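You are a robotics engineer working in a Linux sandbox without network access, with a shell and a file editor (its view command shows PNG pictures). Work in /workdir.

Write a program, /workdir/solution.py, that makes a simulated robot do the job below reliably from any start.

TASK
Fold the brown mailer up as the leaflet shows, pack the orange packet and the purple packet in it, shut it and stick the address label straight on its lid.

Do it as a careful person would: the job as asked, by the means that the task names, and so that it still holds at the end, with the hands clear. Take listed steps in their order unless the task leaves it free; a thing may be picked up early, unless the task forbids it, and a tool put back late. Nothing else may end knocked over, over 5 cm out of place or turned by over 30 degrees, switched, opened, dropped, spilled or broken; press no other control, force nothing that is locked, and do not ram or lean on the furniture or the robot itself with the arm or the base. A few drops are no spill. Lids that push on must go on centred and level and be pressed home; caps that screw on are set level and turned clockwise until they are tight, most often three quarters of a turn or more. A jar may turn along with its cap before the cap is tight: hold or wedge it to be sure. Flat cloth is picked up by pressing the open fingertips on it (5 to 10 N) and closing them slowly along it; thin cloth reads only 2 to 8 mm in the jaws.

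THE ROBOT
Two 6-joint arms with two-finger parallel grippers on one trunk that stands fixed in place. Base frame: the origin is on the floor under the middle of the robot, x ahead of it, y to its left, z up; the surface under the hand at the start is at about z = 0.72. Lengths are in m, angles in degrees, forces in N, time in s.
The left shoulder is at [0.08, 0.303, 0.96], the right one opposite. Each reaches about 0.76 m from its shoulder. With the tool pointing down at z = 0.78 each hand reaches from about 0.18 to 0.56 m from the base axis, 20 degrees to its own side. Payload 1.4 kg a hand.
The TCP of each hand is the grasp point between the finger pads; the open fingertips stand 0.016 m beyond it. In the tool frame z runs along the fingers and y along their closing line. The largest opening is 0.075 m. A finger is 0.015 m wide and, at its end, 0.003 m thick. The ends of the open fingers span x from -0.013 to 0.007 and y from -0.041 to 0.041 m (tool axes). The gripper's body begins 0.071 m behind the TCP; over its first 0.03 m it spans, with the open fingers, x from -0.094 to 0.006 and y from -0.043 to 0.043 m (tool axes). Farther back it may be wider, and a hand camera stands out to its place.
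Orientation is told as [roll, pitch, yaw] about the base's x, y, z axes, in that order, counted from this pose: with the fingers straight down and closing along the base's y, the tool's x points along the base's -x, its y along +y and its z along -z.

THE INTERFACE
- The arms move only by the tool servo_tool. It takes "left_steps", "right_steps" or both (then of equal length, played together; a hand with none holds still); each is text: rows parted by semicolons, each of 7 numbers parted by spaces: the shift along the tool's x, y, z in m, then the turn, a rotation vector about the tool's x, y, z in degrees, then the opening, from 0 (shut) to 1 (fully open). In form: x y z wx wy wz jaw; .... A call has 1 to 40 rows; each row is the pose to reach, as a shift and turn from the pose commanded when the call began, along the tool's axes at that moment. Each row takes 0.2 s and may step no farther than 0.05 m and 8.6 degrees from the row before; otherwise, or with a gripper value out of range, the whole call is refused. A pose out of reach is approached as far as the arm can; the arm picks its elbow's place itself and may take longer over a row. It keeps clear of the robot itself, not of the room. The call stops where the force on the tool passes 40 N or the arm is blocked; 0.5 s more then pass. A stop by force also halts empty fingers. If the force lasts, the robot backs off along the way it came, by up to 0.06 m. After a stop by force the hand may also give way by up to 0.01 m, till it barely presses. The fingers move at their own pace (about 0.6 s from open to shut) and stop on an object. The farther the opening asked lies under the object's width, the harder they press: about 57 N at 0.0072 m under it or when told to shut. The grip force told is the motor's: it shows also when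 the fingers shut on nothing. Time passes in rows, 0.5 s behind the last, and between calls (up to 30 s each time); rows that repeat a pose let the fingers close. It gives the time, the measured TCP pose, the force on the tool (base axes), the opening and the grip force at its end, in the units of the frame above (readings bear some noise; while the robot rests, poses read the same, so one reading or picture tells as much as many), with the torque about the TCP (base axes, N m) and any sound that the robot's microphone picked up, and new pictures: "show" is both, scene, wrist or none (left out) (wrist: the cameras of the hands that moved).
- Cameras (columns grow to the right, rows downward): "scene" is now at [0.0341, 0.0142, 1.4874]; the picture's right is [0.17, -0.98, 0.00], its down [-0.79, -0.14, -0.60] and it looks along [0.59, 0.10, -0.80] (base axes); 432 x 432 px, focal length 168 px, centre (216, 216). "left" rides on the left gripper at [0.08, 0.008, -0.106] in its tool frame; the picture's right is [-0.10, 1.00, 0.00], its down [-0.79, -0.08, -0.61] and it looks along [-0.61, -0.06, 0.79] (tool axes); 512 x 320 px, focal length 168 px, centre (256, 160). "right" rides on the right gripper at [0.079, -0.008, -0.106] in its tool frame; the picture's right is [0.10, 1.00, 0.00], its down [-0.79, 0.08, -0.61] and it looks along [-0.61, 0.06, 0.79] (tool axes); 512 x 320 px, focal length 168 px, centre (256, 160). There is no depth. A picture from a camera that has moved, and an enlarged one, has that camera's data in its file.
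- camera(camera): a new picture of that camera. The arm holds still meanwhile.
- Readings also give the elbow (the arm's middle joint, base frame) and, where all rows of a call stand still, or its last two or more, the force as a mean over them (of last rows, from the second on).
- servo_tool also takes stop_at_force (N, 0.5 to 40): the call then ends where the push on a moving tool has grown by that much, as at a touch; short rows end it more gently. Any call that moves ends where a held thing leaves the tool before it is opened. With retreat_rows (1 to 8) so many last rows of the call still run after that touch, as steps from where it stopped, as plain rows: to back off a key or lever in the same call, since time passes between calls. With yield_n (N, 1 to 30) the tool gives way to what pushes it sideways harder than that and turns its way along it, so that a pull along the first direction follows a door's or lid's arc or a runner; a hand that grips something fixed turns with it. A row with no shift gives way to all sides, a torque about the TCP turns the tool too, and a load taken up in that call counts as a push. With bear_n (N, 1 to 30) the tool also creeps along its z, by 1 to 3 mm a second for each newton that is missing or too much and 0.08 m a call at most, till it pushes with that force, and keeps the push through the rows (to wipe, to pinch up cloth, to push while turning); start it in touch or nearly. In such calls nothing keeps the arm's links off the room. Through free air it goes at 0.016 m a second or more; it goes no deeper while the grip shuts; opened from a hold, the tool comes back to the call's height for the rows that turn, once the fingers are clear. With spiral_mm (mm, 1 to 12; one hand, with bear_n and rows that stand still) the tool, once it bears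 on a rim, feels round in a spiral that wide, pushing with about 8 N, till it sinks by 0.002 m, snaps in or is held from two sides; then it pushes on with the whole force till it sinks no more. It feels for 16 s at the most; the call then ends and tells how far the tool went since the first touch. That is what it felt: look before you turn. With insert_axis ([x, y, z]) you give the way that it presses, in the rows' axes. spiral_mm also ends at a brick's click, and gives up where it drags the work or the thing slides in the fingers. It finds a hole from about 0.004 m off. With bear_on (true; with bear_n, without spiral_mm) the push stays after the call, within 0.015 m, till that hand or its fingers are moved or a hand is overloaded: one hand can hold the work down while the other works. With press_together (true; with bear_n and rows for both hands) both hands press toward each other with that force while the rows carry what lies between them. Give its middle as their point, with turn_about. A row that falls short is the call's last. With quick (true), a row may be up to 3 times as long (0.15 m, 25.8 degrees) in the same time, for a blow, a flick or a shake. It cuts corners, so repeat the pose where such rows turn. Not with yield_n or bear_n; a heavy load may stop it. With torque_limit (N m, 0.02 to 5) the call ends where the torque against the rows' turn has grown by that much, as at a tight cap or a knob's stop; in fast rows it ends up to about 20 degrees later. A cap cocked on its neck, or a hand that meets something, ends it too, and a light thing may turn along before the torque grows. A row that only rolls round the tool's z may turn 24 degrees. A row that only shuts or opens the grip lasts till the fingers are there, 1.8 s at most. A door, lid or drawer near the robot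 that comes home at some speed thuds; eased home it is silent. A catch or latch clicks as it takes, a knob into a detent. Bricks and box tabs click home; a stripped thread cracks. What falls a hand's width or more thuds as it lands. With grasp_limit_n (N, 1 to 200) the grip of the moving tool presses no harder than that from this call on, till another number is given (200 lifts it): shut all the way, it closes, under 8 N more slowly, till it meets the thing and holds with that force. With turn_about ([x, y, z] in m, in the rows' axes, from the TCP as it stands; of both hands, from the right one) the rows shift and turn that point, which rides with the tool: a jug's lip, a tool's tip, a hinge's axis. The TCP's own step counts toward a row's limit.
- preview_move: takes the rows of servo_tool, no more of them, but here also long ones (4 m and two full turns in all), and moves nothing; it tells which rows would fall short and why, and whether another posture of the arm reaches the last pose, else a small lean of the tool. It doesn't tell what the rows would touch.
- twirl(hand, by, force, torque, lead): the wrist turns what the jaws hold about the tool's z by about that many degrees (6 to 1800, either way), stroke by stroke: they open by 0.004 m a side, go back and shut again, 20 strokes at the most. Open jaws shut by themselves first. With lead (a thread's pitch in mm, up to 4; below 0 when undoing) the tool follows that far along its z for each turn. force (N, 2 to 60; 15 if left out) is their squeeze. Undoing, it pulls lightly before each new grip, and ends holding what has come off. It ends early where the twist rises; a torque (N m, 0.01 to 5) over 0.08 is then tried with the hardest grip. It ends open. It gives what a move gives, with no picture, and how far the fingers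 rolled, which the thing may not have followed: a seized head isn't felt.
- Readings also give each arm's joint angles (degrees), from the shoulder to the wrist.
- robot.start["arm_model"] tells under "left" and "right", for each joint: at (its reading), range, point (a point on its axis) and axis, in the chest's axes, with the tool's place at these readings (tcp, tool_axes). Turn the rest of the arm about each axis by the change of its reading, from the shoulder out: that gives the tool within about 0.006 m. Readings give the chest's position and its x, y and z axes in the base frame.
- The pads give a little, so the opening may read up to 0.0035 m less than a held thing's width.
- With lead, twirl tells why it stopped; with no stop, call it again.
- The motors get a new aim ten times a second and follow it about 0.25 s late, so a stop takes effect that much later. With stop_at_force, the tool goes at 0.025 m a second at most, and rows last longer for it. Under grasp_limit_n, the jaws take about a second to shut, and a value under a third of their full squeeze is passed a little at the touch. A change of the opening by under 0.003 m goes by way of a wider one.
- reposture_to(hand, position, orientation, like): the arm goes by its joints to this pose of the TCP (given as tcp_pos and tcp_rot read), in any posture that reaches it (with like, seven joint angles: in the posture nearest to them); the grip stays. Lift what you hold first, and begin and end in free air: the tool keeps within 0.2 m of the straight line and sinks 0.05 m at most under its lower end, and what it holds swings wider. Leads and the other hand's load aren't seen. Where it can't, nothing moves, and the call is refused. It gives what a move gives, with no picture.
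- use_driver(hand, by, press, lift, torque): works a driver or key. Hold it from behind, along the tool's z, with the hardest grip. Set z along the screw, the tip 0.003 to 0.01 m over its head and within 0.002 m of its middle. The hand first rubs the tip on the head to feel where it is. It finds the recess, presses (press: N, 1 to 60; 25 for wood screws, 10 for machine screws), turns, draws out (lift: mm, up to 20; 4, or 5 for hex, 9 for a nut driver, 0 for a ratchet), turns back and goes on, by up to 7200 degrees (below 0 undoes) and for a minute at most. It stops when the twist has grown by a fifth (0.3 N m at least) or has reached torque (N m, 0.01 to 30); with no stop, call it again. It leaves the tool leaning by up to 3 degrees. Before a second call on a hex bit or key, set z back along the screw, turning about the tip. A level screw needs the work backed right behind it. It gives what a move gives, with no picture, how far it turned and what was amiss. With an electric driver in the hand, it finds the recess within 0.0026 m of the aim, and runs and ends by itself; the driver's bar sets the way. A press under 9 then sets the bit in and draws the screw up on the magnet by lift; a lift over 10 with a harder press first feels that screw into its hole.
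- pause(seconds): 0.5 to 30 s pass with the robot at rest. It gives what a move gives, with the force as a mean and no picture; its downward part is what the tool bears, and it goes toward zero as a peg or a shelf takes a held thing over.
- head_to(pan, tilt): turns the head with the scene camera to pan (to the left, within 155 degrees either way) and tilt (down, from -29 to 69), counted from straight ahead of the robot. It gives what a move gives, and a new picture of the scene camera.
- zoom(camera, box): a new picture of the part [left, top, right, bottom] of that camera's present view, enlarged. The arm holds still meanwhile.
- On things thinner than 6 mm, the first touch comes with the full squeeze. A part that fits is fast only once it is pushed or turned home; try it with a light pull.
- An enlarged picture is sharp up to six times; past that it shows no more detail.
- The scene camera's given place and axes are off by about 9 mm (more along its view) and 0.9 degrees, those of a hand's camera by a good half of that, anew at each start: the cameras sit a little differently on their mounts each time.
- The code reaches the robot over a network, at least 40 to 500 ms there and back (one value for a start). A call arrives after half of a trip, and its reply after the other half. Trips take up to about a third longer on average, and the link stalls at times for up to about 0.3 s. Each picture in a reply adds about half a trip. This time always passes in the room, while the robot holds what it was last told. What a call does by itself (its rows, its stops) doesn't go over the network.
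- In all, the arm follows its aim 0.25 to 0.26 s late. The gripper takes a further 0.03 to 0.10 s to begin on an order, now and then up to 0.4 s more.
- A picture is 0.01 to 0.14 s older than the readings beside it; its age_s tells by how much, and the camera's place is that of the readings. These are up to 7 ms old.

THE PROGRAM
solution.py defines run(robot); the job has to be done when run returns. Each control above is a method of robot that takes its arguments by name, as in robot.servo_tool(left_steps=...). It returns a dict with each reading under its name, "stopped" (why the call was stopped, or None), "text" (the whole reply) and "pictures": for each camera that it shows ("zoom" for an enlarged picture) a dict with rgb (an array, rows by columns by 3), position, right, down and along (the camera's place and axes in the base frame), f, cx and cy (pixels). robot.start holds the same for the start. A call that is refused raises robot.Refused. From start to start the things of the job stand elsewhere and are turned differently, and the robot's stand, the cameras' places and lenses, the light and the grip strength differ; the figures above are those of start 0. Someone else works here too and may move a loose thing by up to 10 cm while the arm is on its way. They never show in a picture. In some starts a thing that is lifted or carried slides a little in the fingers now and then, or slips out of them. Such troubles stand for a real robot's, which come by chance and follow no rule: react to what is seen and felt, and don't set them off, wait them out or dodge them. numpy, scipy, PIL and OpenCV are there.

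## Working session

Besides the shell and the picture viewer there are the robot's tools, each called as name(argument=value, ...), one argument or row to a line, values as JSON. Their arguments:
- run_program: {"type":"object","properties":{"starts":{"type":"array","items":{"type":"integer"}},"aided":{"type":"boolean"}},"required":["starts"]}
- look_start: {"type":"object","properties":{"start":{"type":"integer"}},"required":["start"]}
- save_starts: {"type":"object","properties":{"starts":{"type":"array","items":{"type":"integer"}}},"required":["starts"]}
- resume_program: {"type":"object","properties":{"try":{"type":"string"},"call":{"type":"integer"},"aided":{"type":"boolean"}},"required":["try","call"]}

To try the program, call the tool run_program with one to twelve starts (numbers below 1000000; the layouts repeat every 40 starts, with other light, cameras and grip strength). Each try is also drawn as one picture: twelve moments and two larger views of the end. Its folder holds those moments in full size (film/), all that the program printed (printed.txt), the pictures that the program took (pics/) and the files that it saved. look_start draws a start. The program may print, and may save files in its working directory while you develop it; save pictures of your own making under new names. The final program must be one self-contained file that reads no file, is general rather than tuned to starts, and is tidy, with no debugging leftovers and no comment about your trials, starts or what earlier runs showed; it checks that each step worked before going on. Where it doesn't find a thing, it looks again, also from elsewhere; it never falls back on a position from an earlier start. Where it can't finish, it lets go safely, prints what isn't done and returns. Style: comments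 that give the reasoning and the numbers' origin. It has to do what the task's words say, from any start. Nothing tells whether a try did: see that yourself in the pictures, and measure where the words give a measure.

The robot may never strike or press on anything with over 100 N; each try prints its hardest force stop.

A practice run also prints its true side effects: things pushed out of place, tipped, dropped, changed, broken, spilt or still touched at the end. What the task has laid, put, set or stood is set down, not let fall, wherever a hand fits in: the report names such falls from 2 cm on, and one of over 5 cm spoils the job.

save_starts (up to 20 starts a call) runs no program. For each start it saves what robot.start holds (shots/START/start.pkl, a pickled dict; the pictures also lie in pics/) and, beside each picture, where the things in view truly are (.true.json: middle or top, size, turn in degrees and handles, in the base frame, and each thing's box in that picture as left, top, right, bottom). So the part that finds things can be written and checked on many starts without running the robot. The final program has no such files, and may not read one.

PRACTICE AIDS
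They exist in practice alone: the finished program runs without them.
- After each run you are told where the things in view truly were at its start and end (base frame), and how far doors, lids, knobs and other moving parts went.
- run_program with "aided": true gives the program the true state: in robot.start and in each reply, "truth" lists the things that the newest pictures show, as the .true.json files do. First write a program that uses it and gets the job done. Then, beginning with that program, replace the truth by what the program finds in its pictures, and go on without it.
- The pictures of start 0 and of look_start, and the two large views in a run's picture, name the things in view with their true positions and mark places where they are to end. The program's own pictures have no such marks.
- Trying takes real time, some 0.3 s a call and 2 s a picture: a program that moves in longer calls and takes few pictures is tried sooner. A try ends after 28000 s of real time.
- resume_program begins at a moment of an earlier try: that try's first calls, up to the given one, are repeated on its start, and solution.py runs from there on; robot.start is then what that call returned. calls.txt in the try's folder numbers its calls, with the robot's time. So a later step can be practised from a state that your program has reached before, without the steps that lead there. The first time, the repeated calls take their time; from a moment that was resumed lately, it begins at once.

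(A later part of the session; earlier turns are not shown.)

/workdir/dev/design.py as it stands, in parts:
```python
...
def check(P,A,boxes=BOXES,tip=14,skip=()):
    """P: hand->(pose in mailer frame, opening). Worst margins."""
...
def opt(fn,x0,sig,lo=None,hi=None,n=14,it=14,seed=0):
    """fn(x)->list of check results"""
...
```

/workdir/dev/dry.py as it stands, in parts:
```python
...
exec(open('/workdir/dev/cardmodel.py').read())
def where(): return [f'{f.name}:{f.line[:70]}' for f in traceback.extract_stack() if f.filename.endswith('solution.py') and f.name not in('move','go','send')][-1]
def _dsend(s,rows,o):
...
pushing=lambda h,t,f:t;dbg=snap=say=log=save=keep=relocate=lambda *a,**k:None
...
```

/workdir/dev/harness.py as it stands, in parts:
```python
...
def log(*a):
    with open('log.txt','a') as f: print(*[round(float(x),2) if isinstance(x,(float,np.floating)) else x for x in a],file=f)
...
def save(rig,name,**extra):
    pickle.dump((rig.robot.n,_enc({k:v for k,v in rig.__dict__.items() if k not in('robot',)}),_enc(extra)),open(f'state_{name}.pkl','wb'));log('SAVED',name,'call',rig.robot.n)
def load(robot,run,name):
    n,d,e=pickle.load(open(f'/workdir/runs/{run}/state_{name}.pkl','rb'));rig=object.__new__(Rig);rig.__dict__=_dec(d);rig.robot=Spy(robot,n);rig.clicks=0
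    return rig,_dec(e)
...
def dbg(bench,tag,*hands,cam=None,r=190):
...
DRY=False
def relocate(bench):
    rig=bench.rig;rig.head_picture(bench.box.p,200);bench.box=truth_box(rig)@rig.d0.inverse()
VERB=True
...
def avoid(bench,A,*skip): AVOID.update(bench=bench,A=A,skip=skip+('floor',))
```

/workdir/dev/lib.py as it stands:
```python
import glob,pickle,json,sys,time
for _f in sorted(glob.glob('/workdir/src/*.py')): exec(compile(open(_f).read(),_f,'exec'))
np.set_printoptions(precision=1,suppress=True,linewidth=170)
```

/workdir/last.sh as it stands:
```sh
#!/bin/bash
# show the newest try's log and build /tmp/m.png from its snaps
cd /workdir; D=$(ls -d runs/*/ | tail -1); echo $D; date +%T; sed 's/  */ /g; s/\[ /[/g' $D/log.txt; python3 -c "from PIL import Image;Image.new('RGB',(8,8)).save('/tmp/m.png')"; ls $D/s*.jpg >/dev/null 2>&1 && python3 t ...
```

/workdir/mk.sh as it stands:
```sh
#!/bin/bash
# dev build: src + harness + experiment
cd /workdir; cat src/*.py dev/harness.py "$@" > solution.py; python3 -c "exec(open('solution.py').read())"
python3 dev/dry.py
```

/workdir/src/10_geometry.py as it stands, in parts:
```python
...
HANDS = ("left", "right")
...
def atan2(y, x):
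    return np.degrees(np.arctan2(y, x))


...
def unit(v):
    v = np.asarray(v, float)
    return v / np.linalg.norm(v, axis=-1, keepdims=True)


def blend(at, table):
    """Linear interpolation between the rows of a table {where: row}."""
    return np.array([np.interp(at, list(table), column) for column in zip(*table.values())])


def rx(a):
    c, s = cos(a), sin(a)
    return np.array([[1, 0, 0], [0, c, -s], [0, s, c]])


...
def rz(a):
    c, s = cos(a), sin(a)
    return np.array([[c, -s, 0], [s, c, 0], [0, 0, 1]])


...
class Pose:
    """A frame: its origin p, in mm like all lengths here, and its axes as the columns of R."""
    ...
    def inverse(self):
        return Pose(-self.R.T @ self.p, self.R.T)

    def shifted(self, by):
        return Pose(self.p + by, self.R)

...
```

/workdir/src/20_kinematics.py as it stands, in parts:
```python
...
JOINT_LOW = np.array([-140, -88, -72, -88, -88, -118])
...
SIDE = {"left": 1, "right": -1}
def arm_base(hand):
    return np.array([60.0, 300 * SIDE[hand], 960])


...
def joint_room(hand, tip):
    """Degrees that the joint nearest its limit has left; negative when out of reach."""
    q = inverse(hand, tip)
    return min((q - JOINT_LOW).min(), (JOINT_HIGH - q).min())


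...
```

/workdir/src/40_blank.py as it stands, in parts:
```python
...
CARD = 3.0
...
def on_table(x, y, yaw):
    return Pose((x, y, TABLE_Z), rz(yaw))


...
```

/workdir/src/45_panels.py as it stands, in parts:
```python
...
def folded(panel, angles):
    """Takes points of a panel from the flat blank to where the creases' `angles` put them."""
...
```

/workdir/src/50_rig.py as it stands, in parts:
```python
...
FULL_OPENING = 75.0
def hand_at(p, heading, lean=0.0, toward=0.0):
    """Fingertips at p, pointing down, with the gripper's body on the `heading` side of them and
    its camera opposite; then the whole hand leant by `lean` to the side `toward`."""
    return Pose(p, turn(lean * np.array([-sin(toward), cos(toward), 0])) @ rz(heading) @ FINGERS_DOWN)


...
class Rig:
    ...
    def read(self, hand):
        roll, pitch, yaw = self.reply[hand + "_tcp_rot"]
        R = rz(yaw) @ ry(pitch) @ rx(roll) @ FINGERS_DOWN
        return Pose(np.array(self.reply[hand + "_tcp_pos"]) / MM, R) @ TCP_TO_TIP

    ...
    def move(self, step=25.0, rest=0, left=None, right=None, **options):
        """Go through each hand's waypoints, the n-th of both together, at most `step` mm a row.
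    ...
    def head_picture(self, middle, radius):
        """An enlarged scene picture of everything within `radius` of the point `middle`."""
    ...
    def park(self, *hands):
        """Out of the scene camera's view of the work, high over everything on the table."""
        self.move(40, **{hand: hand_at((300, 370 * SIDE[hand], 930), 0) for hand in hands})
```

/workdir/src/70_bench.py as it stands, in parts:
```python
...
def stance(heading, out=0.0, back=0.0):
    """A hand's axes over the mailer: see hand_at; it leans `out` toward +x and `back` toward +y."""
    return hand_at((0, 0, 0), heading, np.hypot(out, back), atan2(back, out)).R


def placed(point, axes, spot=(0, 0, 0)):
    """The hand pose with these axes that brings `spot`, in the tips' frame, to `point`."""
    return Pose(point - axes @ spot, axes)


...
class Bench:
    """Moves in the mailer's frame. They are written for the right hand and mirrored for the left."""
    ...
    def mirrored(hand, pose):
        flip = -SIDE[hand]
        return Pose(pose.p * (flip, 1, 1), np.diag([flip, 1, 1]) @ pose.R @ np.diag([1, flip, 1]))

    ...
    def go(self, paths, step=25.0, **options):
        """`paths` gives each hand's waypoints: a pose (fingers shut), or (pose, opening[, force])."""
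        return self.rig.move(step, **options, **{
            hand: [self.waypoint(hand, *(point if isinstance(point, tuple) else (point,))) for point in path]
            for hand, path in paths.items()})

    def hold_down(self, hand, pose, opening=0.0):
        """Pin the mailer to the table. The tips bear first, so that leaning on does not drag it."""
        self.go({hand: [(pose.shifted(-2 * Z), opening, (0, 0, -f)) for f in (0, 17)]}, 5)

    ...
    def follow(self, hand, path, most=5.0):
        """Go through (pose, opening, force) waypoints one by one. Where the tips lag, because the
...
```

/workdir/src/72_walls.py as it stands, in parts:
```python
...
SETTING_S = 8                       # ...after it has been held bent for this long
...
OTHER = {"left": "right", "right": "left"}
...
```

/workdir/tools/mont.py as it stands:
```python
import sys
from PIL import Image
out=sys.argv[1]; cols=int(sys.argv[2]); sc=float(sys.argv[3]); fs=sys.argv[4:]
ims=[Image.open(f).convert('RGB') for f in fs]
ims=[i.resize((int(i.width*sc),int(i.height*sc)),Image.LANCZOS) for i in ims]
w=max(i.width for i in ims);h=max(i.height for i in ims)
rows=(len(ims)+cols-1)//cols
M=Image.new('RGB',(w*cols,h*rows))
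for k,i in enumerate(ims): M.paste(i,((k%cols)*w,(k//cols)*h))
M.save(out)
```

```bash
cd /workdir && cat > src/80_packets.py <<'E'
# ----------------------------------------------------------------- packets

PACKET = np.array([92.0, 48, 16])


def reach_room(hand, tip):
    """Like joint_room, but an elbow that is nearly straight has only millimetres left."""
    return min(joint_room(hand, tip), inverse(hand, tip)[2] - JOINT_LOW[2] - 22)


def packet_grip(bench, packet):
    """The hand, and its pose in the packet's frame, that suit both the pick and the mailer best."""
    options = []
    for hand in HANDS:
        for frame in (packet, packet @ Pose(R=rz(180))):
            for lean in range(15, 46, 5):
                grip = hand_at((-8, 0, 3), 0, lean, 180)
                laid = bench.box @ Pose(R=rz(90 - 90 * SIDE[hand]))
                room = min(reach_room(hand, pose @ grip) for pose in (frame, frame.shifted(60 * Z), laid))
                options.append((min(room, 25) - abs(lean - 28) / 10, hand, frame, grip))
    return max(options, key=lambda option: option[0])


def draw_nearer(rig, packet):
    """Slide a packet that is out of the jaws' reach toward the shoulder, under the fingertips."""
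    hand = min(HANDS, key=lambda hand: np.linalg.norm(packet.p - arm_base(hand)))
    way = unit((arm_base(hand) - packet.p) * (1, 1, 0))
    toward = atan2(way[1], way[0])
    spot = max((packet @ (x, 0, PACKET[2]) for x in (-20, 20)), key=lambda spot: spot @ way)
    start = hand_at(spot, toward + 180, 42, toward)
    end = start.shifted(90 * way)
    rig.move(30, **{hand: [(start.shifted(z * Z - z * way / 2), 0) for z in (90, 12)]})
    rig.move(8, **{hand: [start, pushing(hand, start, -6 * Z), pushing(hand, end, 3 * way - 6 * Z), end, end.shifted(90 * Z)]})
    return hand


def pack(bench, packet, layer):
    rig = bench.rig
    room, hand, frame, grip = packet_grip(bench, packet)
    pick = frame @ grip
    rig.move(35, **{hand: (pick.shifted(70 * Z), FULL_OPENING)})
    rig.move(15, **{hand: pick})
    rig.move(rest=3, **{hand: (pick, 38)})
    dbg(bench, "gripped", hand, cam=hand)
    laid = bench.box @ Pose((0, 4, CARD + layer * PACKET[2]), rz(90 - 90 * SIDE[hand])) @ grip
    high = laid.shifted((75 - layer * PACKET[2]) * Z - bench.box.R @ (0, 14, 0))
    beside = high.shifted(bench.box.R @ (-150 * SIDE[hand], -15, 0))
    rig.move(25, **{hand: [pick.shifted(75 * Z), beside, high]})
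    rig.move(10, rest=2, **{hand: [laid.shifted(12 * Z), laid.shifted(-2 * Z)]})
    dbg(bench, "laid", hand, cam=hand)
    rig.move(15, **{hand: [(laid, 62), (laid, 62), (laid.shifted(20 * Z), 62), (high, 40), (beside, 40)]})
    dbg(bench, "off", hand, cam="scene")


E
cat >> dev/harness.py <<'E'
def truth_pose(rig,name):
    if DRY: return {'orange packet':on_table(505,259,54),'purple packet':on_table(520,215,60),'address label':on_table(459,-368,-84)}[name]
    t=rig.robot.T.get(name)
    for c in ([np.array(t['centre'])*1000] if t else [])+[np.array((500,250,720)),np.array((450,-350,760))]:
        rig.head_picture(c,160)
        if name in rig.robot.now: break
    t=rig.robot.now[name];return on_table(t['centre'][0]*1000,t['centre'][1]*1000,t['yaw'])
E
cat > dev/e2.py <<'E'


def main(robot):
    global VERB;VERB=False
    rig,e=load(robot,'081_start1','box');bench=Bench(rig,e['B'])
    avoid(bench,{'front':90,'back':86,'lid':3,'front ear':90,'back ear':90,'outer':90,'top':90,'inner':90})
    for i,n in enumerate(('orange packet','purple packet')):
        P=truth_pose(rig,n)
        if packet_grip(bench,P)[0]<4: rig.park(draw_nearer(rig,P));P=truth_pose(rig,n)
        log(P.p,P.yaw,packet_grip(bench,P)[0]);pack(bench,P,i)
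    relocate(bench);save(rig,'packed',B=bench.box)
E
./mk.sh dev/e2.py
```

```text
{'cardl': (1, 'L wing', 0)} play:stopped = self.send({hand: [row[hand] for row in rows[:40]] for hand i
{'cardl': (1, 'L wing', 0)} play:stopped = self.send({hand: [row[hand] for row in rows[:40]] for hand i
{'cardl': (-1, 'tuck', 6)} play:stopped = self.send({hand: [row[hand] for row in rows[:40]] for hand i
{'cardl': (-1, 'back', 0)} play:stopped = self.send({hand: [row[hand] for row in rows[:40]] for hand i
{'cardl': (-1, 'L wing', 17)} play:stopped = self.send({hand: [row[hand] for row in rows[:40]] for hand i
{'cardl': (0, 'L wing', 0)} play:stopped = self.send({hand: [row[hand] for row in rows[:40]] for hand i
{'cardl': (1, 'L wing', 0)} play:stopped = self.send({hand: [row[hand] for row in rows[:40]] for hand i
{'cardl': (-1, 'L wing', 2)} play:stopped = self.send({hand: [row[hand] for row in rows[:40]] for hand i
{'cardl': (-1, 'tuck', 5)} play:stopped = self.send({hand: [row[hand] for row in rows[:40]] for hand i
{'cardl': (-1, 'lid', 0)} play:stopped = self.send({hand: [row[hand] for row in rows[:40]] for hand i
dry done
```

```bash
cd /workdir && python3 - <<'E'
s=open('src/80_packets.py').read()
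a=s.index("    laid = bench.box @ Pose((0, 4, CARD")
s=s[:a]+'''
    def holding(x, y, z):
        return bench.box @ Pose((-x * SIDE[hand], y, z), rx(9) @ rz(90 - 90 * SIDE[hand])) @ grip

    level = CARD + layer * PACKET[2] + 3
    beside, high, low = holding(150, -35, 80), holding(0, -14, 80), holding(0, 0, level)
    rig.move(25, **{hand: [pick.shifted(75 * Z), holding(220, -35, 80), high]})
    rig.move(10, rest=2, **{hand: [holding(0, -4, level + 12), low.shifted(-2 * Z)]})
    dbg(bench, "laid", hand, cam=hand)
    rig.move(12, **{hand: [(low, 56), (low, 56), (low, 56), holding(0, -3, level + 20), (high, 30), beside]})
    dbg(bench, "off", hand, cam="scene")


'''
s=s.replace("hand_at((-8, 0, 3), 0, lean, 180)","hand_at((-8, 0, 5), 0, lean, 180)")
open('src/80_packets.py','w').write(s)
s=open('dev/dry.py').read()
s=s.replace("('move','go','send')","('move','go','send','play')")
open('dev/dry.py','w').write(s)
E
./mk.sh dev/e2.py
```

```text
{'cardl': (1, 'L wing', 1)} pack:rig.move(15, **{hand: pick})
{'cardl': (1, 'L wing', 0)} pack:rig.move(25, **{hand: [pick.shifted(75 * Z), holding(220, -35, 80), hi
{'cardl': (-1, 'front', 8)} pack:rig.move(10, rest=2, **{hand: [holding(0, -4, level + 12), low.shifted
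{'cardl': (-1, 'front', 0)} pack:rig.move(12, **{hand: [(low, 56), (low, 56), (low, 56), holding(0, -3,
{'cardl': (-1, 'L wing', 18)} pack:rig.move(35, **{hand: (pick.shifted(70 * Z), FULL_OPENING)})
{'cardl': (0, 'L wing', 0)} pack:rig.move(15, **{hand: pick})
{'cardl': (1, 'L wing', 0)} pack:rig.move(rest=3, **{hand: (pick, 38)})
{'cardl': (-1, 'L wing', 2)} pack:rig.move(25, **{hand: [pick.shifted(75 * Z), holding(220, -35, 80), hi
{'cardl': (5, 'front', 6)} pack:rig.move(10, rest=2, **{hand: [holding(0, -4, level + 12), low.shifted
{'cardl': (0, 'front', 0)} pack:rig.move(12, **{hand: [(low, 56), (low, 56), (low, 56), holding(0, -3,
dry done
```

resume_program(
  try="081_start1",
  call=289,
  aided=true,
)

```text
start 1: the program ran to its end; ended at 704 s after 25 calls; force stops 0; side effects: ord orange broken; ord purple broken; picture: runs/082_start1/film.png
truly, at the start (base frame, m): brown mailer middle [0.414, -0.024, 0.721], turned -91.0 degrees; orange packet middle [0.505, 0.259, 0.728], turned 54.0 degrees; brown mailer inside top [0.418, -0.024, 0.723], turned -91.0 degrees; purple packet middle [0.601, 0.2, 0.728], turned 85.0 degrees; address label middle [0.459, -0.368, 0.795], turned -84.0 degrees; brown mailer right front ear middle [0.333, -0.125, 0.721], turned to -0.0 degrees (shut 90.0, open 0.0); pin cap middle [0.38, 0.535, 0.738], turned -47.0 degrees; brown mailer right wall top middle [0.412, -0.166, 0.721], turned to 0.0 degrees (shut 90.0, open 0.0); brown mailer right outer wall middle [0.412, -0.135, 0.721], turned to -0.0 degrees (shut 90.0, open 0.0); brown mailer right inner wall middle [0.411, -0.196, 0.721], turned to 0.0 degrees (shut 90.0, open 0.0); brown mailer front wall middle [0.334, -0.023, 0.721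], turned to 0.0 degrees (shut 90.0, open 0.0); wooden hub middle [0.39, 0.615, 0.746], turned -118.0 degrees; axle cap middle [0.445, 0.534, 0.742], turned 81.0 degrees; brown mailer right back ear middle [0.491, -0.128, 0.721], turned to 0.0 degrees (shut 90.0, open 0.0); bobbin cradle middle [0.465, 0.58, 0.73], turned -90.0 degrees; brown mailer back wall middle [0.494, -0.025, 0.721], turned to -0.0 degrees (shut 90.0, open 0.0)
truly, at the end (base frame, m): brown mailer middle [0.375, -0.016, 0.721], turned -79.0 degrees; orange packet middle [0.376, -0.014, 0.731], turned -80.0 degrees; brown mailer inside top [0.378, -0.016, 0.723], turned -79.0 degrees; purple packet middle [0.377, -0.019, 0.747], turned 99.0 degrees; address label middle [0.459, -0.368, 0.795], turned -84.0 degrees; brown mailer left wall top middle [0.359, 0.062, 0.777], turned to 80.1 degrees (shut 90.0, open 0.0); brown mailer left outer wall middle [0.358, 0.066, 0.749], turned to 89.5 degrees (shut 90.0, open 0.0); brown mailer left inner wall middle [0.36, 0.059, 0.751], turned to 99.0 degrees (shut 90.0, open 0.0); brown mailer left lid wing middle [0.422, 0.086, 0.828], turned to -17.8 degrees (shut 90.0, open 0.0); brown mailer left back ear middle [0.391, 0.069, 0.75], turned to 89.4 degrees (shut 90.0, open 0.0); brown mailer front wall middle [0.322, -0.027, 0.749], turned to 88.5 degrees (shut 90.0, open 0.0); brown mailer lid middle [0.434, -0.005, 0.827], turned to 3.3 degrees (shut 90.0, open 0.0); brown mailer back wall middle [0.429, -0.006, 0.749], turned to 84.2 degrees (shut 90.0, open 0.0); brown mailer tuck flap middle [0.437, -0.004, 0.902], turned to -1.1 degrees (shut 90.0, open 0.0); brown mailer right wall top middle [0.39, -0.095, 0.777], turned to 82.7 degrees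 (shut 90.0, open 0.0); brown mailer right inner wall middle [0.389, -0.091, 0.75], turned to 96.5 degrees (shut 90.0, open 0.0)
truly, parts that move: brown mailer right front ear turns from 90 (shut) to 0 (open) degrees: -0 at the start, -0 to -0 on the way, -0 at the end; brown mailer right wall top turns from 90 (shut) to 0 (open) degrees: 0 at the start, 0 to 82.7 on the way, 82.7 at the end; brown mailer right outer wall turns from 90 (shut) to 0 (open) degrees: -0 at the start, -0 to 90.5 on the way, 89.5 at the end; brown mailer right inner wall turns from 90 (shut) to 0 (open) degrees: 0 at the start, 0 to 96.5 on the way, 96.5 at the end; brown mailer front wall turns from 90 (shut) to 0 (open) degrees: 0 at the start, 0 to 88.5 on the way, 88.5 at the end; brown mailer right back ear turns from 90 (shut) to 0 (open) degrees: 0 at the start, 0 to 89.4 on the way, 89.4 at the end; brown mailer back wall turns from 90 (shut) to 0 (open) degrees: -0 at the start, -0 to 84.2 on the way, 84.2 at the end; brown mailer left wall top turns from 90 (shut) to 0 (open) degrees: 80.1 at the start, 80.1 to 80.1 on the way, 80.1 at the end
```

```bash
cd /workdir && ./last.sh 3 0.8
```

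```text
runs/082_start1/
21:18:05
[505. 259. 720.] 54.0 24.8
 ! 293 heard: crack
#294 t649 gripped d[-0 -0 0] B=84 F=88 Lid=3 Lt=80 Lw=-18 Ro=90 Rt=83 Rw=7 Tk=-1 |l [245.9 164.1 4.9] e[0 3 0] F[-2 2 0] w41.9
#297 t659 laid d[5 4 0] Lo=90 Ri=96 |l [5.4 1.1 11.9] e[-3 2 3] F[4 -4 9] w41.9
#299 t665 off d[4 -3 2] Li=99 |l [157.4 -34.1 82.9] e[-1 2 -2] F[-3 4 -2] w29.9
[519. 216. 720.] 90.0 24.8
 ! 307 heard: crack
#308 t689 gripped d[4 -3 2] |l [214.3 176.2 6. ] e[-1 1 1] F[1 1 1] w42.2
#311 t697 laid d[5 -2 2] Rbe=89 |l [5.3 -1.3 29.3] e[-3 -1 4] F[5 -4 13] w42.2
#313 t703 off d[5 -2 2] |l [157.7 -33.9 83.8] e[0 2 -1] F[-2 4 -2] w29.5
SAVED packed call 314
```

View /tmp/m.png

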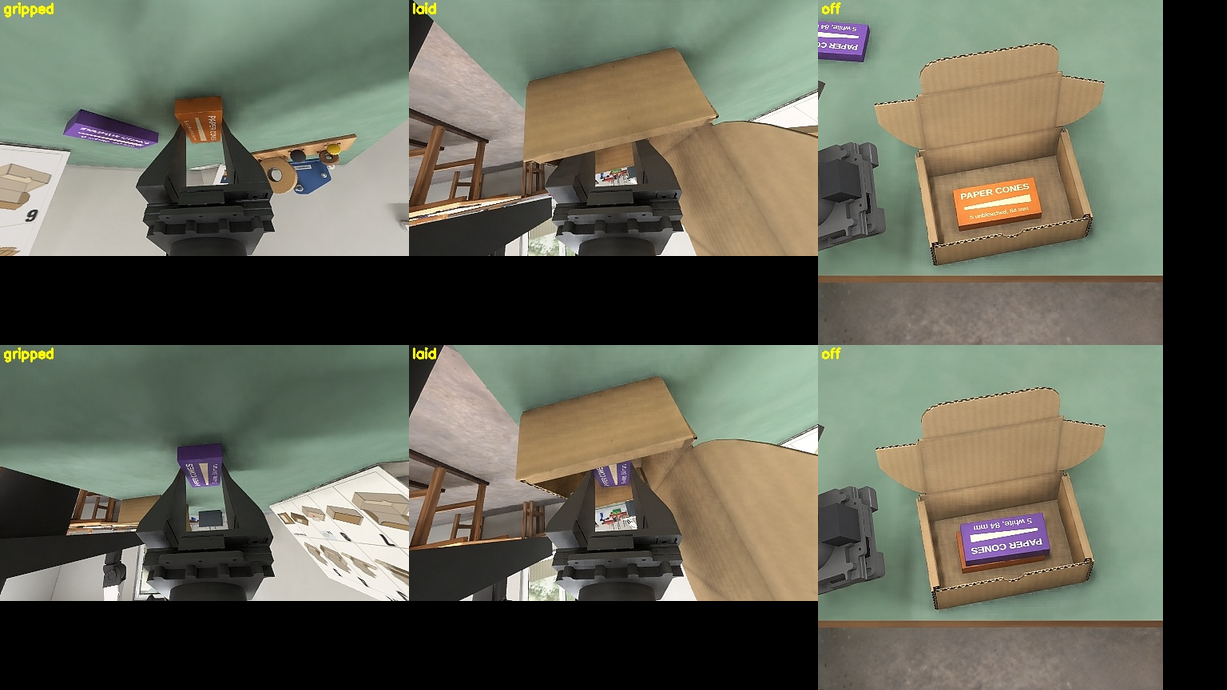

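```bash
cd /workdir
cat > src/78_flaps.py <<'E'
# ------------------------------------------------------- wings and tuck flap

def fold_wing(bench, hand, lid):
    """`lid` holds the angles of the back wall and the lid."""
    def on_wing(angle, force=0.0):
        wing = folded("wing", lid | {"wing": angle})
        axes = stance(*blend(angle, {-40: (160, 50, 5), 0: (160, 50, 0), 60: (170, 48, -20), 160: (180, 40, -32)}))
        return Pose(wing @ (104, 143, -4), axes), 0, force * wing.R[:, 2]

    start = on_wing(-45)[0]
    bench.go({hand: [start.shifted((70, -60, 10)), start.shifted(45 * X), start]})
    for a in (-20, 5, 30, 55, 80, 105, 130, 150):
        bench.go({hand: [on_wing(a, 4 if a < 60 else 3)]}, 8)
        dbg(bench, str(a), hand, cam="truth")
    bench.follow(hand, [on_wing(165, 3)])
    bench.rig.reply = bench.rig.robot.pause(seconds=SETTING_S)
    dbg(bench, "most", hand, cam=hand)
    end = on_wing(60)[0]
    bench.go({hand: [on_wing(a) for a in (140, 115, 90)] + [end, end.shifted((50, -20, 10))]}, 15)
    dbg(bench, "off", hand, cam="scene")


def crease_tuck(bench, hand, lid):
    def gripping(angle, depth=30):
        tuck = folded("tuck", lid | {"tuck": angle})
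        return Pose(tuck @ (25, 257.7 - depth, CARD / 2), tuck.R @ rx(-90) @ stance(180, 45, 0))

    bench.go({hand: [(gripping(0, -35).shifted((60, -70, 0)), 40), (gripping(0, -20), 40), (gripping(0), 40)]})
    bench.go({hand: [gripping(0)]}, rest=3)
    for a in (0, 25, 50, 75):
        bench.go({hand: [gripping(max(a - 12, 0)), gripping(a)]}, 8)
        dbg(bench, str(a), hand, cam="truth")
    bench.rig.reply = bench.rig.robot.pause(seconds=SETTING_S)
    dbg(bench, "most", hand, cam="scene")
    bench.go({hand: [gripping(58), gripping(40), (gripping(40), 25), (gripping(40, -30), 25)]}, 12)
    bench.go({hand: [Pose((130, -20, 190), stance(160, 30, -20))]})
    dbg(bench, "off", hand, cam="scene")


E
cat > dev/e2.py <<'E'


def main(robot):
    global VERB;VERB=False
    rig,e=load(robot,'081_start1','box');bench=Bench(rig,e['B'])
    A={'front':90,'back':86,'lid':3,'front ear':90,'back ear':90,'outer':90,'top':90,'inner':90};lid={'back':84,'lid':3}
    held=Pose((8,-4,CARD),stance(180,33,-10));out=Pose((150,-50,110),stance(160,35,-20))
    for h in ('right','left'):
        o=OTHER[h];avoid(bench,A,'R wing' if h=='right' else 'L wing')
        bench.go({o:[out,held.shifted((0,-45,85)),held.shifted((0,-10,60)),held.shifted(10*Z)],h:[out]});bench.hold_down(o,held);relocate(bench)
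        fold_wing(bench,h,lid);A[h[0].upper()+' wing']=92
        if h=='left': save(rig,'wings',B=bench.box);avoid(bench,A,'tuck');crease_tuck(bench,h,lid)
        bench.go({o:[held,held.shifted((0,-10,60)),held.shifted((0,-45,85)),out]})
    relocate(bench);save(rig,'flaps',B=bench.box)
E
./mk.sh dev/e2.py
```

```text
{'cardl': (5, 'front', 2)} hold_down:self.go({hand: [(pose.shifted(-2 * Z), opening, (0, 0, -f)) for f in (
{'hands': (7, 'body', 'finger', 0), 'cardr': (5, 'lid', 0)} follow:self.go({hand: [(pose, opening, force + extra)]}, 10)
{'cardl': (6, 'front', 0)} main:bench.go({o:[held,held.shifted((0,-10,60)),held.shifted((0,-45,85)),ou
{'cardr': (0, 'R wing', 11)} main:bench.go({o:[out,held.shifted((0,-45,85)),held.shifted((0,-10,60)),hel
{'cardr': (0, 'R wing', 0)} hold_down:self.go({hand: [(pose.shifted(-2 * Z), opening, (0, 0, -f)) for f in (
{'hands': (7, 'finger', 'body', 0), 'cardl': (5, 'lid', 0)} follow:self.go({hand: [(pose, opening, force + extra)]}, 10)
{'cardr': (0, 'R wing', 0)} main:bench.go({o:[held,held.shifted((0,-10,60)),held.shifted((0,-45,85)),ou
dry done
```

```bash
cd /workdir && sed -i 's/held=Pose((8,-4,CARD),stance(180,33,-10))/held=Pose((8,2,CARD),stance(192,30,-12))/' dev/e2.py && ./mk.sh dev/e2.py;  sed -i 's/held=Pose((8,2,CARD),stance(192,30,-12))/held=Pose((14,-2,CARD),stance(180,27,-12))/' dev/e2.py && ./mk.sh dev/e2.py
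```

```text
{'cardl': (0, 'front', 2)} hold_down:self.go({hand: [(pose.shifted(-2 * Z), opening, (0, 0, -f)) for f in (
{'hands': (11, 'body', 'finger', 1)} fold_wing:bench.go({hand: [on_wing(a, 4 if a < 60 else 3)]}, 8)
{'hands': (3, 'w5', 'finger', 1)} fold_wing:bench.go({hand: [on_wing(a, 4 if a < 60 else 3)]}, 8)
{'hands': (2, 'w5', 'finger', 0), 'cardr': (5, 'lid', 0)} follow:self.go({hand: [(pose, opening, force + extra)]}, 10)
{'hands': (7, 'w5', 'finger', 0)} fold_wing:bench.go({hand: [on_wing(a) for a in (140, 115, 90)] + [end, end.shift
{'cardl': (0, 'front', 0)} main:bench.go({o:[held,held.shifted((0,-10,60)),held.shifted((0,-45,85)),ou
{'cardr': (0, 'front', 2)} hold_down:self.go({hand: [(pose.shifted(-2 * Z), opening, (0, 0, -f)) for f in (
{'hands': (11, 'finger', 'body', 1)} fold_wing:bench.go({hand: [on_wing(a, 4 if a < 60 else 3)]}, 8)
{'hands': (4, 'finger', 'body', 1)} fold_wing:bench.go({hand: [on_wing(a, 4 if a < 60 else 3)]}, 8)
{'hands': (4, 'finger', 'body', 0), 'cardl': (5, 'lid', 0)} follow:self.go({hand: [(pose, opening, force + extra)]}, 10)
{'hands': (9, 'finger', 'body', 0)} fold_wing:bench.go({hand: [on_wing(a) for a in (140, 115, 90)] + [end, end.shift
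{'cardr': (0, 'front', 0)} main:bench.go({o:[held,held.shifted((0,-10,60)),held.shifted((0,-45,85)),ou
dry done
{'cardl': (6, 'front', 2)} hold_down:self.go({hand: [(pose.shifted(-2 * Z), opening, (0, 0, -f)) for f in (
{'hands': (11, 'w5', 'finger', 1)} fold_wing:bench.go({hand: [on_wing(a, 4 if a < 60 else 3)]}, 8)
{'hands': (4, 'w5', 'body', 1)} fold_wing:bench.go({hand: [on_wing(a, 4 if a < 60 else 3)]}, 8)
{'hands': (2, 'w5', 'finger', 0), 'cardr': (5, 'lid', 0)} follow:self.go({hand: [(pose, opening, force + extra)]}, 10)
{'hands': (7, 'w5', 'finger', 0)} fold_wing:bench.go({hand: [on_wing(a) for a in (140, 115, 90)] + [end, end.shift
{'cardr': (3, 'R wing', 11)} main:bench.go({o:[out,held.shifted((0,-45,85)),held.shifted((0,-10,60)),hel
{'cardr': (3, 'R wing', 0)} hold_down:self.go({hand: [(pose.shifted(-2 * Z), opening, (0, 0, -f)) for f in (
{'hands': (7, 'finger', 'body', 1)} fold_wing:bench.go({hand: [on_wing(a, 4 if a < 60 else 3)]}, 8)
{'hands': (3, 'finger', 'body', 0), 'cardl': (5, 'lid', 0)} follow:self.go({hand: [(pose, opening, force + extra)]}, 10)
{'hands': (11, 'finger', 'w5', 0)} crease_tuck:bench.go({hand: [gripping(max(a - 12, 0)), gripping(a)]}, 8)
{'hands': (11, 'finger', 'w5', 3)} crease_tuck:bench.go({hand: [gripping(58), gripping(40), (gripping(40), 25), (grip
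{'cardr': (2, 'R wing', 2)} main:bench.go({o:[held,held.shifted((0,-10,60)),held.shifted((0,-45,85)),ou
dry done
```

```bash
cd /workdir && python3 - <<'E'
exec(open('/workdir/dev/design.py').read())
A={'front':89,'back':86,'lid':0,'front ear':90,'back ear':90,'outer':90,'top':90,'inner':90,'R wing':92,'L wing':165}
BX=[on_table(x,y,-90) for x,y in((365,0),(335,50),(335,-50),(390,60),(390,-60))]
w=folded('wing',{'back':86,'lid':0,'wing':165})@(104,143,-4)
def fn(v):
    return [check({'right':(Pose((v[0],v[1],3),stance(*v[2:5])),0),'left':(Bench.mirrored('left',Pose(w,stance(*v[5:8]))),0)},A,BX,skip=('floor','L wing'))]
opt(fn,[10,-4,180,33,-12,170,45,-32],[10,8,20,6,6,25,8,6],it=20,n=20)
opt(fn,[20,0,100,25,-30,170,45,-32],[10,8,20,6,6,25,8,6],it=20,n=20)
E
```

```text
best 7.5 [  1.  -9. 190.  27.  -5. 150.  63. -34.]
   qr=44/2,2 bar=76 cardr=10/front table=13 ql=19/3,2 cardl=11/lid hands=18/body,finger
best 3.4 [ 11.  11. 145.  29. -25. 176.  49. -39.]
   qr=34/2,2 bar=62 cardr=4/front table=11 ql=16/2,1 cardl=15/lid hands=15/body,finger
```

```bash
cd /workdir && sed -i 's/held=Pose((14,-2,CARD),stance(180,27,-12))/held=Pose((1,-9,CARD),stance(188,27,-5))/; s/held.shifted((0,-45,85))/held.shifted((0,-50,80))/g' dev/e2.py && sed -i 's/{-40: (160, 50, 5), 0: (160, 50, 0), 60: (170, 48, -20), 160: (180, 40, -32)}/{-40: (150, 55, 5), 0: (150, 55, 0), 60: (150, 58, -20), 160: (150, 61, -34)}/' src/78_flaps.py && ./mk.sh dev/e2.py
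```

```text
{'cardr': (5, 'lid', 0)} follow:self.go({hand: [(pose, opening, force + extra)]}, 10)
{'cardr': (1, 'tuck', 15)} main:bench.go({o:[out,held.shifted((0,-50,80)),held.shifted((0,-10,60)),hel
{'cardr': (-1, 'tuck', 0)} hold_down:self.go({hand: [(pose.shifted(-2 * Z), opening, (0, 0, -f)) for f in (
{'cardl': (5, 'lid', 0)} follow:self.go({hand: [(pose, opening, force + extra)]}, 10)
{'hands': (7, 'finger', 'w5', 12)} crease_tuck:bench.go({hand: [(gripping(0, -35).shifted((60, -70, 0)), 40), (grippi
{'hands': (3, 'finger', 'w5', 3)} crease_tuck:bench.go({hand: [gripping(max(a - 12, 0)), gripping(a)]}, 8)
{'hands': (3, 'finger', 'w5', 1)} crease_tuck:bench.go({hand: [gripping(max(a - 12, 0)), gripping(a)]}, 8)
{'hands': (5, 'finger', 'w5', 0)} crease_tuck:bench.go({hand: [gripping(max(a - 12, 0)), gripping(a)]}, 8)
{'hands': (3, 'finger', 'w5', 3)} crease_tuck:bench.go({hand: [gripping(58), gripping(40), (gripping(40), 25), (grip
dry done
```

resume_program(
  try="081_start1",
  call=289,
  aided=true,
)

```text
start 1: the program ran to its end; ended at 738 s after 62 calls; force stops 2, the hardest at 50 N; side effects: ord mailer is still touched; ord mailer flap is still touched; picture: runs/083_start1/film.png
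truly, at the start (base frame, m): brown mailer middle [0.414, -0.024, 0.721], turned -91.0 degrees; orange packet middle [0.505, 0.259, 0.728], turned 54.0 degrees; brown mailer inside top [0.418, -0.024, 0.723], turned -91.0 degrees; purple packet middle [0.601, 0.2, 0.728], turned 85.0 degrees; address label middle [0.459, -0.368, 0.795], turned -84.0 degrees; brown mailer right front ear middle [0.333, -0.125, 0.721], turned to -0.0 degrees (shut 90.0, open 0.0); pin cap middle [0.38, 0.535, 0.738], turned -47.0 degrees; brown mailer right wall top middle [0.412, -0.166, 0.721], turned to 0.0 degrees (shut 90.0, open 0.0); brown mailer right outer wall middle [0.412, -0.135, 0.721], turned to -0.0 degrees (shut 90.0, open 0.0); brown mailer right inner wall middle [0.411, -0.196, 0.721], turned to 0.0 degrees (shut 90.0, open 0.0); brown mailer front wall middle [0.334, -0.023, 0.721], turned to 0.0 degrees (shut 90.0, open 0.0); wooden hub middle [0.39, 0.615, 0.746], turned -118.0 degrees; axle cap middle [0.445, 0.534, 0.742], turned 81.0 degrees; brown mailer right back ear middle [0.491, -0.128, 0.721], turned to 0.0 degrees (shut 90.0, open 0.0); bobbin cradle middle [0.465, 0.58, 0.73], turned -90.0 degrees; brown mailer back wall middle [0.494, -0.025, 0.721], turned to -0.0 degrees (shut 90.0, open 0.0)
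truly, at the end (base frame, m): brown mailer middle [0.379, -0.008, 0.722], turned -78.0 degrees; brown mailer inside top [0.383, -0.007, 0.723], turned -78.0 degrees; purple packet middle [0.601, 0.2, 0.728], turned 85.0 degrees; address label middle [0.459, -0.368, 0.795], turned -84.0 degrees; brown mailer tuck flap middle [0.443, 0.005, 0.898], turned to 34.2 degrees (shut 90.0, open 0.0); brown mailer front wall middle [0.327, -0.019, 0.749], turned to 88.5 degrees (shut 90.0, open 0.0); brown mailer right inner wall middle [0.395, -0.083, 0.75], turned to 96.4 degrees (shut 90.0, open 0.0); brown mailer back wall middle [0.433, 0.004, 0.749], turned to 82.8 degrees (shut 90.0, open 0.0); brown mailer right outer wall middle [0.396, -0.09, 0.749], turned to 89.5 degrees (shut 90.0, open 0.0); brown mailer right wall top middle [0.396, -0.087, 0.777], turned to 82.8 degrees (shut 90.0, open 0.0); brown mailer left lid wing middle [0.411, 0.07, 0.83], turned to 95.5 degrees (shut 90.0, open 0.0); brown mailer lid middle [0.445, 0.006, 0.827], turned to -2.0 degrees (shut 90.0, open 0.0); brown mailer left inner wall middle [0.363, 0.067, 0.751], turned to 99.0 degrees (shut 90.0, open 0.0); brown mailer left outer wall middle [0.361, 0.074, 0.749], turned to 89.5 degrees (shut 90.0, open 0.0); brown mailer left wall top middle [0.362, 0.07, 0.777], turned to 80.2 degrees (shut 90.0, open 0.0); brown mailer left back ear middle [0.394, 0.077, 0.751], turned to 89.4 degrees (shut 90.0, open 0.0)
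truly, parts that move: brown mailer right front ear turns from 90 (shut) to 0 (open) degrees: -0 at the start, -0 to -0 on the way, -0 at the end; brown mailer right wall top turns from 90 (shut) to 0 (open) degrees: 0 at the start, 0 to 82.8 on the way, 82.8 at the end; brown mailer right outer wall turns from 90 (shut) to 0 (open) degrees: -0 at the start, -0 to 89.5 on the way, 89.5 at the end; brown mailer right inner wall turns from 90 (shut) to 0 (open) degrees: 0 at the start, 0 to 96.5 on the way, 96.4 at the end; brown mailer front wall turns from 90 (shut) to 0 (open) degrees: 0 at the start, 0 to 88.5 on the way, 88.5 at the end; brown mailer right back ear turns from 90 (shut) to 0 (open) degrees: 0 at the start, 0 to 89.4 on the way, 89.4 at the end; brown mailer back wall turns from 90 (shut) to 0 (open) degrees: -0 at the start, -0 to 85.6 on the way, 82.8 at the end; brown mailer left lid wing turns from 90 (shut) to 0 (open) degrees: -17.8 at the start, -17.8 to 164.6 on the way, 95.5 at the end
```

```bash
cd /workdir && ./last.sh 3 0.8
```

```text
runs/083_start1/
21:22:13
#295 t656 -20 d[-0 -0 0] B=84 F=88 Lbe=89 Li=99 Lo=90 Lt=80 Rbe=89 Ri=96 Ro=90 Rt=83 Rw=8 |r [105. 59.2 82.9] e[3 -4 -7] F[1 7 -1]
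#297 t657 5 d[-0 -0 0] Rw=16 |r [108.1 48.5 83. ] e[6 1 -9] F[2 8 -3]
#299 t659 30 d[-0 -0 0] B=86 Lfe=89 Rw=28 |r [105. 38.8 84.1] e[9 4 -9] F[2 8 -3]
#301 t660 55 d[-0 -0 0] Lid=8 Rw=47 |r [96.1 30.3 87.2] e[9 4 -7] F[3 5 -2]
#303 t662 80 d[-0 -0 0] Lid=7 Rw=69 |r [86.3 25.6 87.8] e[9 1 -8] F[3 5 -3]
#305 t664 105 d[-0 -0 0] Lid=6 Rw=97 |r [72.2 25.6 89. ] e[7 -2 -8] F[3 3 -2]
#307 t666 130 d[-0 -0 0] Lid=3 Rw=125 |r [58.8 32.3 89.9] e[5 -4 -8] F[4 -4 4]
#309 t667 150 d[-0 -0 0] Lid=1 Rw=147 |r [52.1 40.5 90.3] e[5 -6 -8] F[3 0 4]
#313 t679 most d[1 1 0] Lid=-1 Rw=162 |r [45.2 47.4 90.5] e[4 -6 -9] F[1 -1 1]
#315 t682 off d[1 1 0] Lid=2 Rw=97 |r [145.8 10.6 97.5] e[3 -5 -5] F[1 -1 -3]
#322 t698 -20 d[-1 0 0] Lw=3 |l [101.2 64.1 87.6] e[-1 3 -1] F[-2 6 -2]
#324 t700 5 d[-1 0 0] Lw=19 |l [103.7 52.1 89.5] e[0 6 -1] F[-1 7 -2]
#326 t702 30 d[-1 0 0] Lw=34 |l [101.7 42.1 90.6] e[3 8 -1] F[1 5 -3]
#328 t703 55 d[-1 0 0] Lw=51 |l [93.5 35.2 91. ] e[4 8 -4] F[2 5 -3]
#330 t705 80 d[-1 0 0] Lw=74 |l [83.4 30.6 92.5] e[5 4 -5] F[4 2 3]
#332 t707 105 d[-1 0 0] Lw=100 |l [69.9 29.9 93. ] e[6 0 -7] F[3 1 1]
#334 t708 130 d[-1 0 0] Lw=126 Tk=-1 |l [58. 34.7 93.2] e[5 -3 -7] F[4 -1 3]
#336 t710 150 d[-1 0 0] Lid=1 Lw=153 |l [49. 44. 92.5] e[3 -3 -7] F[4 -2 4]
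#341 t722 most d[-1 0 0] Lid=-0 Lw=161 |l [41.9 48.2 93.3] e[1 0 -3] F[1 -1 2]
#343 t726 off d[-1 0 0] Lid=2 Lw=96 |l [142.7 18. 102.2] e[0 3 -1] F[-2 3 -4]
SAVED wings call 343
#347 t733 0 d[-1 0 0] Lid=3 |l [26.2 63.9 175. ] e[1 -1 -1] F[0 0 1] w2.1
 ! 348 the right forearm leant on something, up to 12 N
 ! 348 stopped in row 3 (right hand): the force on the tool passed its limit at 48 N (the readings are from after the stop); the commanded pose is now the measured one
 ! 349 the right forearm leant on something, up to 16 N
 ! 349 stopped in row 3 (right hand): the force on the tool passed its limit at 50 N (the readings are from after the stop); the commanded pose is now the measured one
#350 t736 25 d[-2 4 1] B=83 Tk=20 |l [27.8 67.2 175.2] e[0 0 0] F[3 -4 -1] w2.2
 ! 351 left hand out of reach: row 3 (row 3: the arm would meet the other arm; short by 0.008 m and 9.0 degrees)
EXC AssertionError() [('main', "if h=='left': save(rig,'wings',B=bench.box);avoid(bench,A,'t"), ('crease_tuck', 'bench.go({hand: [gripping(max(a - 12, 0)), gripping(a)]}, 8)'), ('go', 'return self.rig.move(step, **options, **{'), ('move', 'return self.play(rows + rows[-1:] * rest, options)')]
```

View /tmp/m.png

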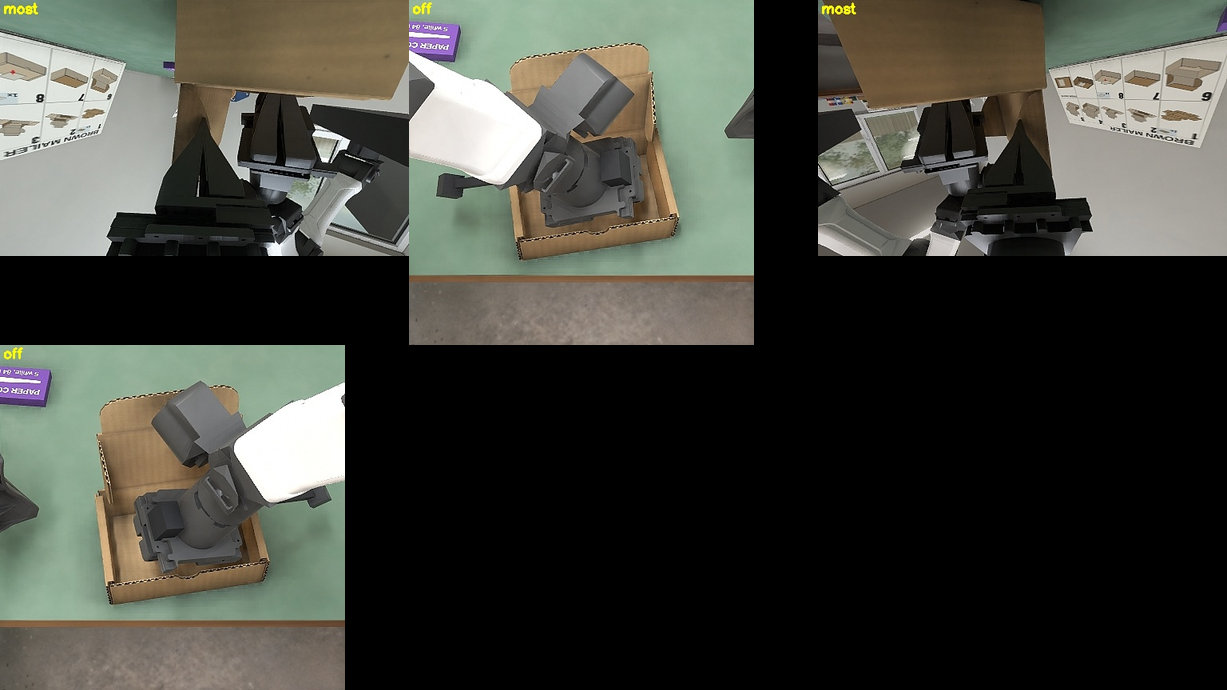

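```bash
cd /workdir
python3 - <<'E'
s=open('src/78_flaps.py').read()
s=s.replace('''    for a in (-20, 5, 30, 55, 80, 105, 130, 150):
        bench.go({hand: [on_wing(a, 4 if a < 60 else 3)]}, 8)
        dbg(bench, str(a), hand, cam="truth")
''','''    bench.go({hand: [on_wing(a, 4 if a < 60 else 3) for a in range(-20, 151, 24)]}, 8)
''')
s=s.replace('''    for a in (0, 25, 50, 75):
        bench.go({hand: [gripping(max(a - 12, 0)), gripping(a)]}, 8)
        dbg(bench, str(a), hand, cam="truth")
''','''    bench.go({hand: [gripping(a) for a in range(15, 76, 15)]}, 8)
''')
s+='''def shut_lid(bench, hand, lid, holder_off):
    def on_tuck(angle, tuck, opening, lean=0.0):
        angles = lid | {"lid": angle, "tuck": tuck}
        axes = folded("lid", angles).R @ rx(-90) @ stance(180, 30, lean)
        side = np.interp(tuck, (70, 110), (3.3, 0))
        return placed(folded("tuck", angles) @ (15, 209.2 + 36, 0), axes, (0, opening / 2 + side, 0)), opening

    up = lid["lid"]
    start = on_tuck(up, 10, 10)
    bench.go({hand: [(start[0].shifted((30, -10, 35)), 10), start]})
    for t, w in ((40, 20), (65, 40), (90, 52), (110, 48), (130, 36), (150, 24)):
        bench.go({hand: [on_tuck(up, t, w)]}, 8)
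        dbg(bench, str(t), hand, cam="truth")
    bench.go({hand: [(on_tuck(up, 165, 14)[0], 0)]}, 8, rest=3, grasp_limit_n=20)
    dbg(bench, "pinched", hand, cam=hand)
    holder_off()
    save(bench.rig, "vee", B=bench.box)
    for a in (25, 50, 75):
        bench.go({hand: [(on_tuck(b, 165, 14, 6)[0], 0) for b in (a - 12, a)]}, 10)
        dbg(bench, str(a), hand, cam=hand)


'''
open('src/78_flaps.py','w').write(s)
s=open('src/80_packets.py').read()
s=s.replace("rig.move(rest=3, **{hand: (pick, 38)})","rig.move(rest=5, grasp_limit_n=6, **{hand: (pick, 0)})")
s=s.replace("beside, high, low = holding(150, -35, 80), holding(0, -14, 80), holding(0, 0, level)","ahead, high, low = holding(0, -60, 75), holding(0, -14, 70), holding(0, 0, level)")
s=s.replace("holding(220, -35, 80), high]","holding(220, -60, 75), ahead, high]").replace("(high, 30), beside]})","(high, 10), ahead, holding(150, -60, 75)]}, grasp_limit_n=200)")
s=s.replace('dbg(bench, "gripped", hand, cam=hand)','dbg(bench, "gripped", hand)').replace('dbg(bench, "laid", hand, cam=hand)','dbg(bench, "laid", hand)').replace("low.shifted(-2 * Z)","low")
open('src/80_packets.py','w').write(s)
E
cat > dev/e2.py <<'E'


def main(robot):
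    global VERB;VERB=False
    rig,e=load(robot,'083_start1','wings');bench=Bench(rig,e['B'])
    A={'front':90,'back':86,'lid':3,'front ear':90,'back ear':90,'outer':90,'top':90,'inner':90,'wing':96};lid={'back':85.5,'lid':2}
    held=Pose((1,-9,CARD),stance(188,27,-5));out=Pose((150,-50,110),stance(160,35,-20))
    bench.go({'right':[held,held.shifted((0,-10,60)),held.shifted((0,-50,80)),out]});relocate(bench)
    avoid(bench,A,'front')
    for i,n in enumerate(('orange packet','purple packet')):
        P=truth_pose(rig,n)
        if packet_grip(bench,P)[0]<4: rig.park(draw_nearer(rig,P));P=truth_pose(rig,n)
        pack(bench,P,i);relocate(bench)
    save(rig,'packed',B=bench.box)
    g=Pose((80,-32,28),stance(90,0,-33));avoid(bench,A,'R outer','R inner','R top','R front ear','R back ear','tuck')
    bench.go({'right':[(g.shifted((0,-45,60)),40),(g,40)]});bench.go({'right':[g]},rest=3)
    crease_tuck(bench,'left',lid)
    save(rig,'tuck',B=bench.box);avoid(bench,A,'R outer','R inner','R top','R front ear','R back ear','tuck','lid')
    shut_lid(bench,'left',lid,lambda:bench.go({'right':[(g,25),(g,25),(g.shifted((0,-35,50)),25),out.shifted(40*X)]}))
E
./mk.sh dev/e2.py
```

```text
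{'cardl': (3, 'L wing', 2)} pack:rig.move(10, rest=2, **{hand: [holding(0, -4, level + 12), low]})
{'cardl': (3, 'L wing', 0)} pack:rig.move(12, **{hand: [(low, 56), (low, 56), (low, 56), holding(0, -3,
{'cardl': (0, 'L wing', 17)} pack:rig.move(35, **{hand: (pick.shifted(70 * Z), FULL_OPENING)})
{'cardl': (6, 'L wing', 3)} pack:rig.move(25, **{hand: [pick.shifted(75 * Z), holding(220, -60, 75), ah
{'cardl': (3, 'L wing', 2)} pack:rig.move(10, rest=2, **{hand: [holding(0, -4, level + 12), low]})
{'cardl': (3, 'L wing', 0)} pack:rig.move(12, **{hand: [(low, 56), (low, 56), (low, 56), holding(0, -3,
{'bar': ('right', 10), 'cardr': (-1, 'front', 11)} main:bench.go({'right':[(g.shifted((0,-45,60)),40),(g,40)]});bench.go({'rig
{'cardr': (-1, 'front', 0)} main:bench.go({'right':[(g.shifted((0,-45,60)),40),(g,40)]});bench.go({'rig
{'cardr': (-1, 'front', 0), 'bar': ('right', 5)} <lambda>:shut_lid(bench,'left',lid,lambda:bench.go({'right':[(g,25),(g,25),(g.s
{'bar': ('left', 3)} shut_lid:bench.go({hand: [(on_tuck(b, 165, 14, 6)[0], 0) for b in (a - 12, a)]}
dry done
```

```bash
cd /workdir && sed -i 's/g=Pose((80,-32,28),stance(90,0,-33))/g=Pose((80,-25,36),stance(90,0,-30))/; s/g.shifted((0,-45,60))/g.shifted((0,-15,50))/; s/g.shifted((0,-35,50))/g.shifted((0,-15,50))/' dev/e2.py && sed -i 's/(on_tuck(b, 165, 14, 6)\[0\], 0)/(on_tuck(b, 165, 14, 6)[0].shifted(b \/ 2 * Y), 0)/' src/78_flaps.py && sed -i 's/holding(0, -60, 75), holding(0, -14, 70), holding(0, 0, level)/holding(-8, -60, 75), holding(-8, -14, 70), holding(-8, 0, level)/; s/holding(0, -4, level/holding(-8, -4, level/; s/holding(0, -3, level/holding(-8, -3, level/; s/abs(lean - 28)/abs(lean - 22)/; s/range(15, 46, 5)/range(15, 31, 5)/' src/80_packets.py && ./mk.sh dev/e2.py
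```

```text
{'cardl': (3, 'R wing', 7)} pack:rig.move(10, rest=2, **{hand: [holding(-8, -4, level + 12), low]})
{'cardl': (3, 'R wing', 0)} pack:rig.move(12, **{hand: [(low, 56), (low, 56), (low, 56), holding(-8, -3
{'cardl': (3, 'R wing', 5)} pack:rig.move(10, rest=2, **{hand: [holding(-8, -4, level + 12), low]})
{'cardl': (3, 'R wing', 0)} pack:rig.move(12, **{hand: [(low, 56), (low, 56), (low, 56), holding(-8, -3
{'cardr': (6, 'front', 12)} main:bench.go({'right':[(g.shifted((0,-15,50)),40),(g,40)]});bench.go({'rig
{'cardr': (-1, 'R wing', 0)} main:bench.go({'right':[(g.shifted((0,-15,50)),40),(g,40)]});bench.go({'rig
{'cardr': (1, 'R wing', 0)} <lambda>:shut_lid(bench,'left',lid,lambda:bench.go({'right':[(g,25),(g,25),(g.s
dry done
```

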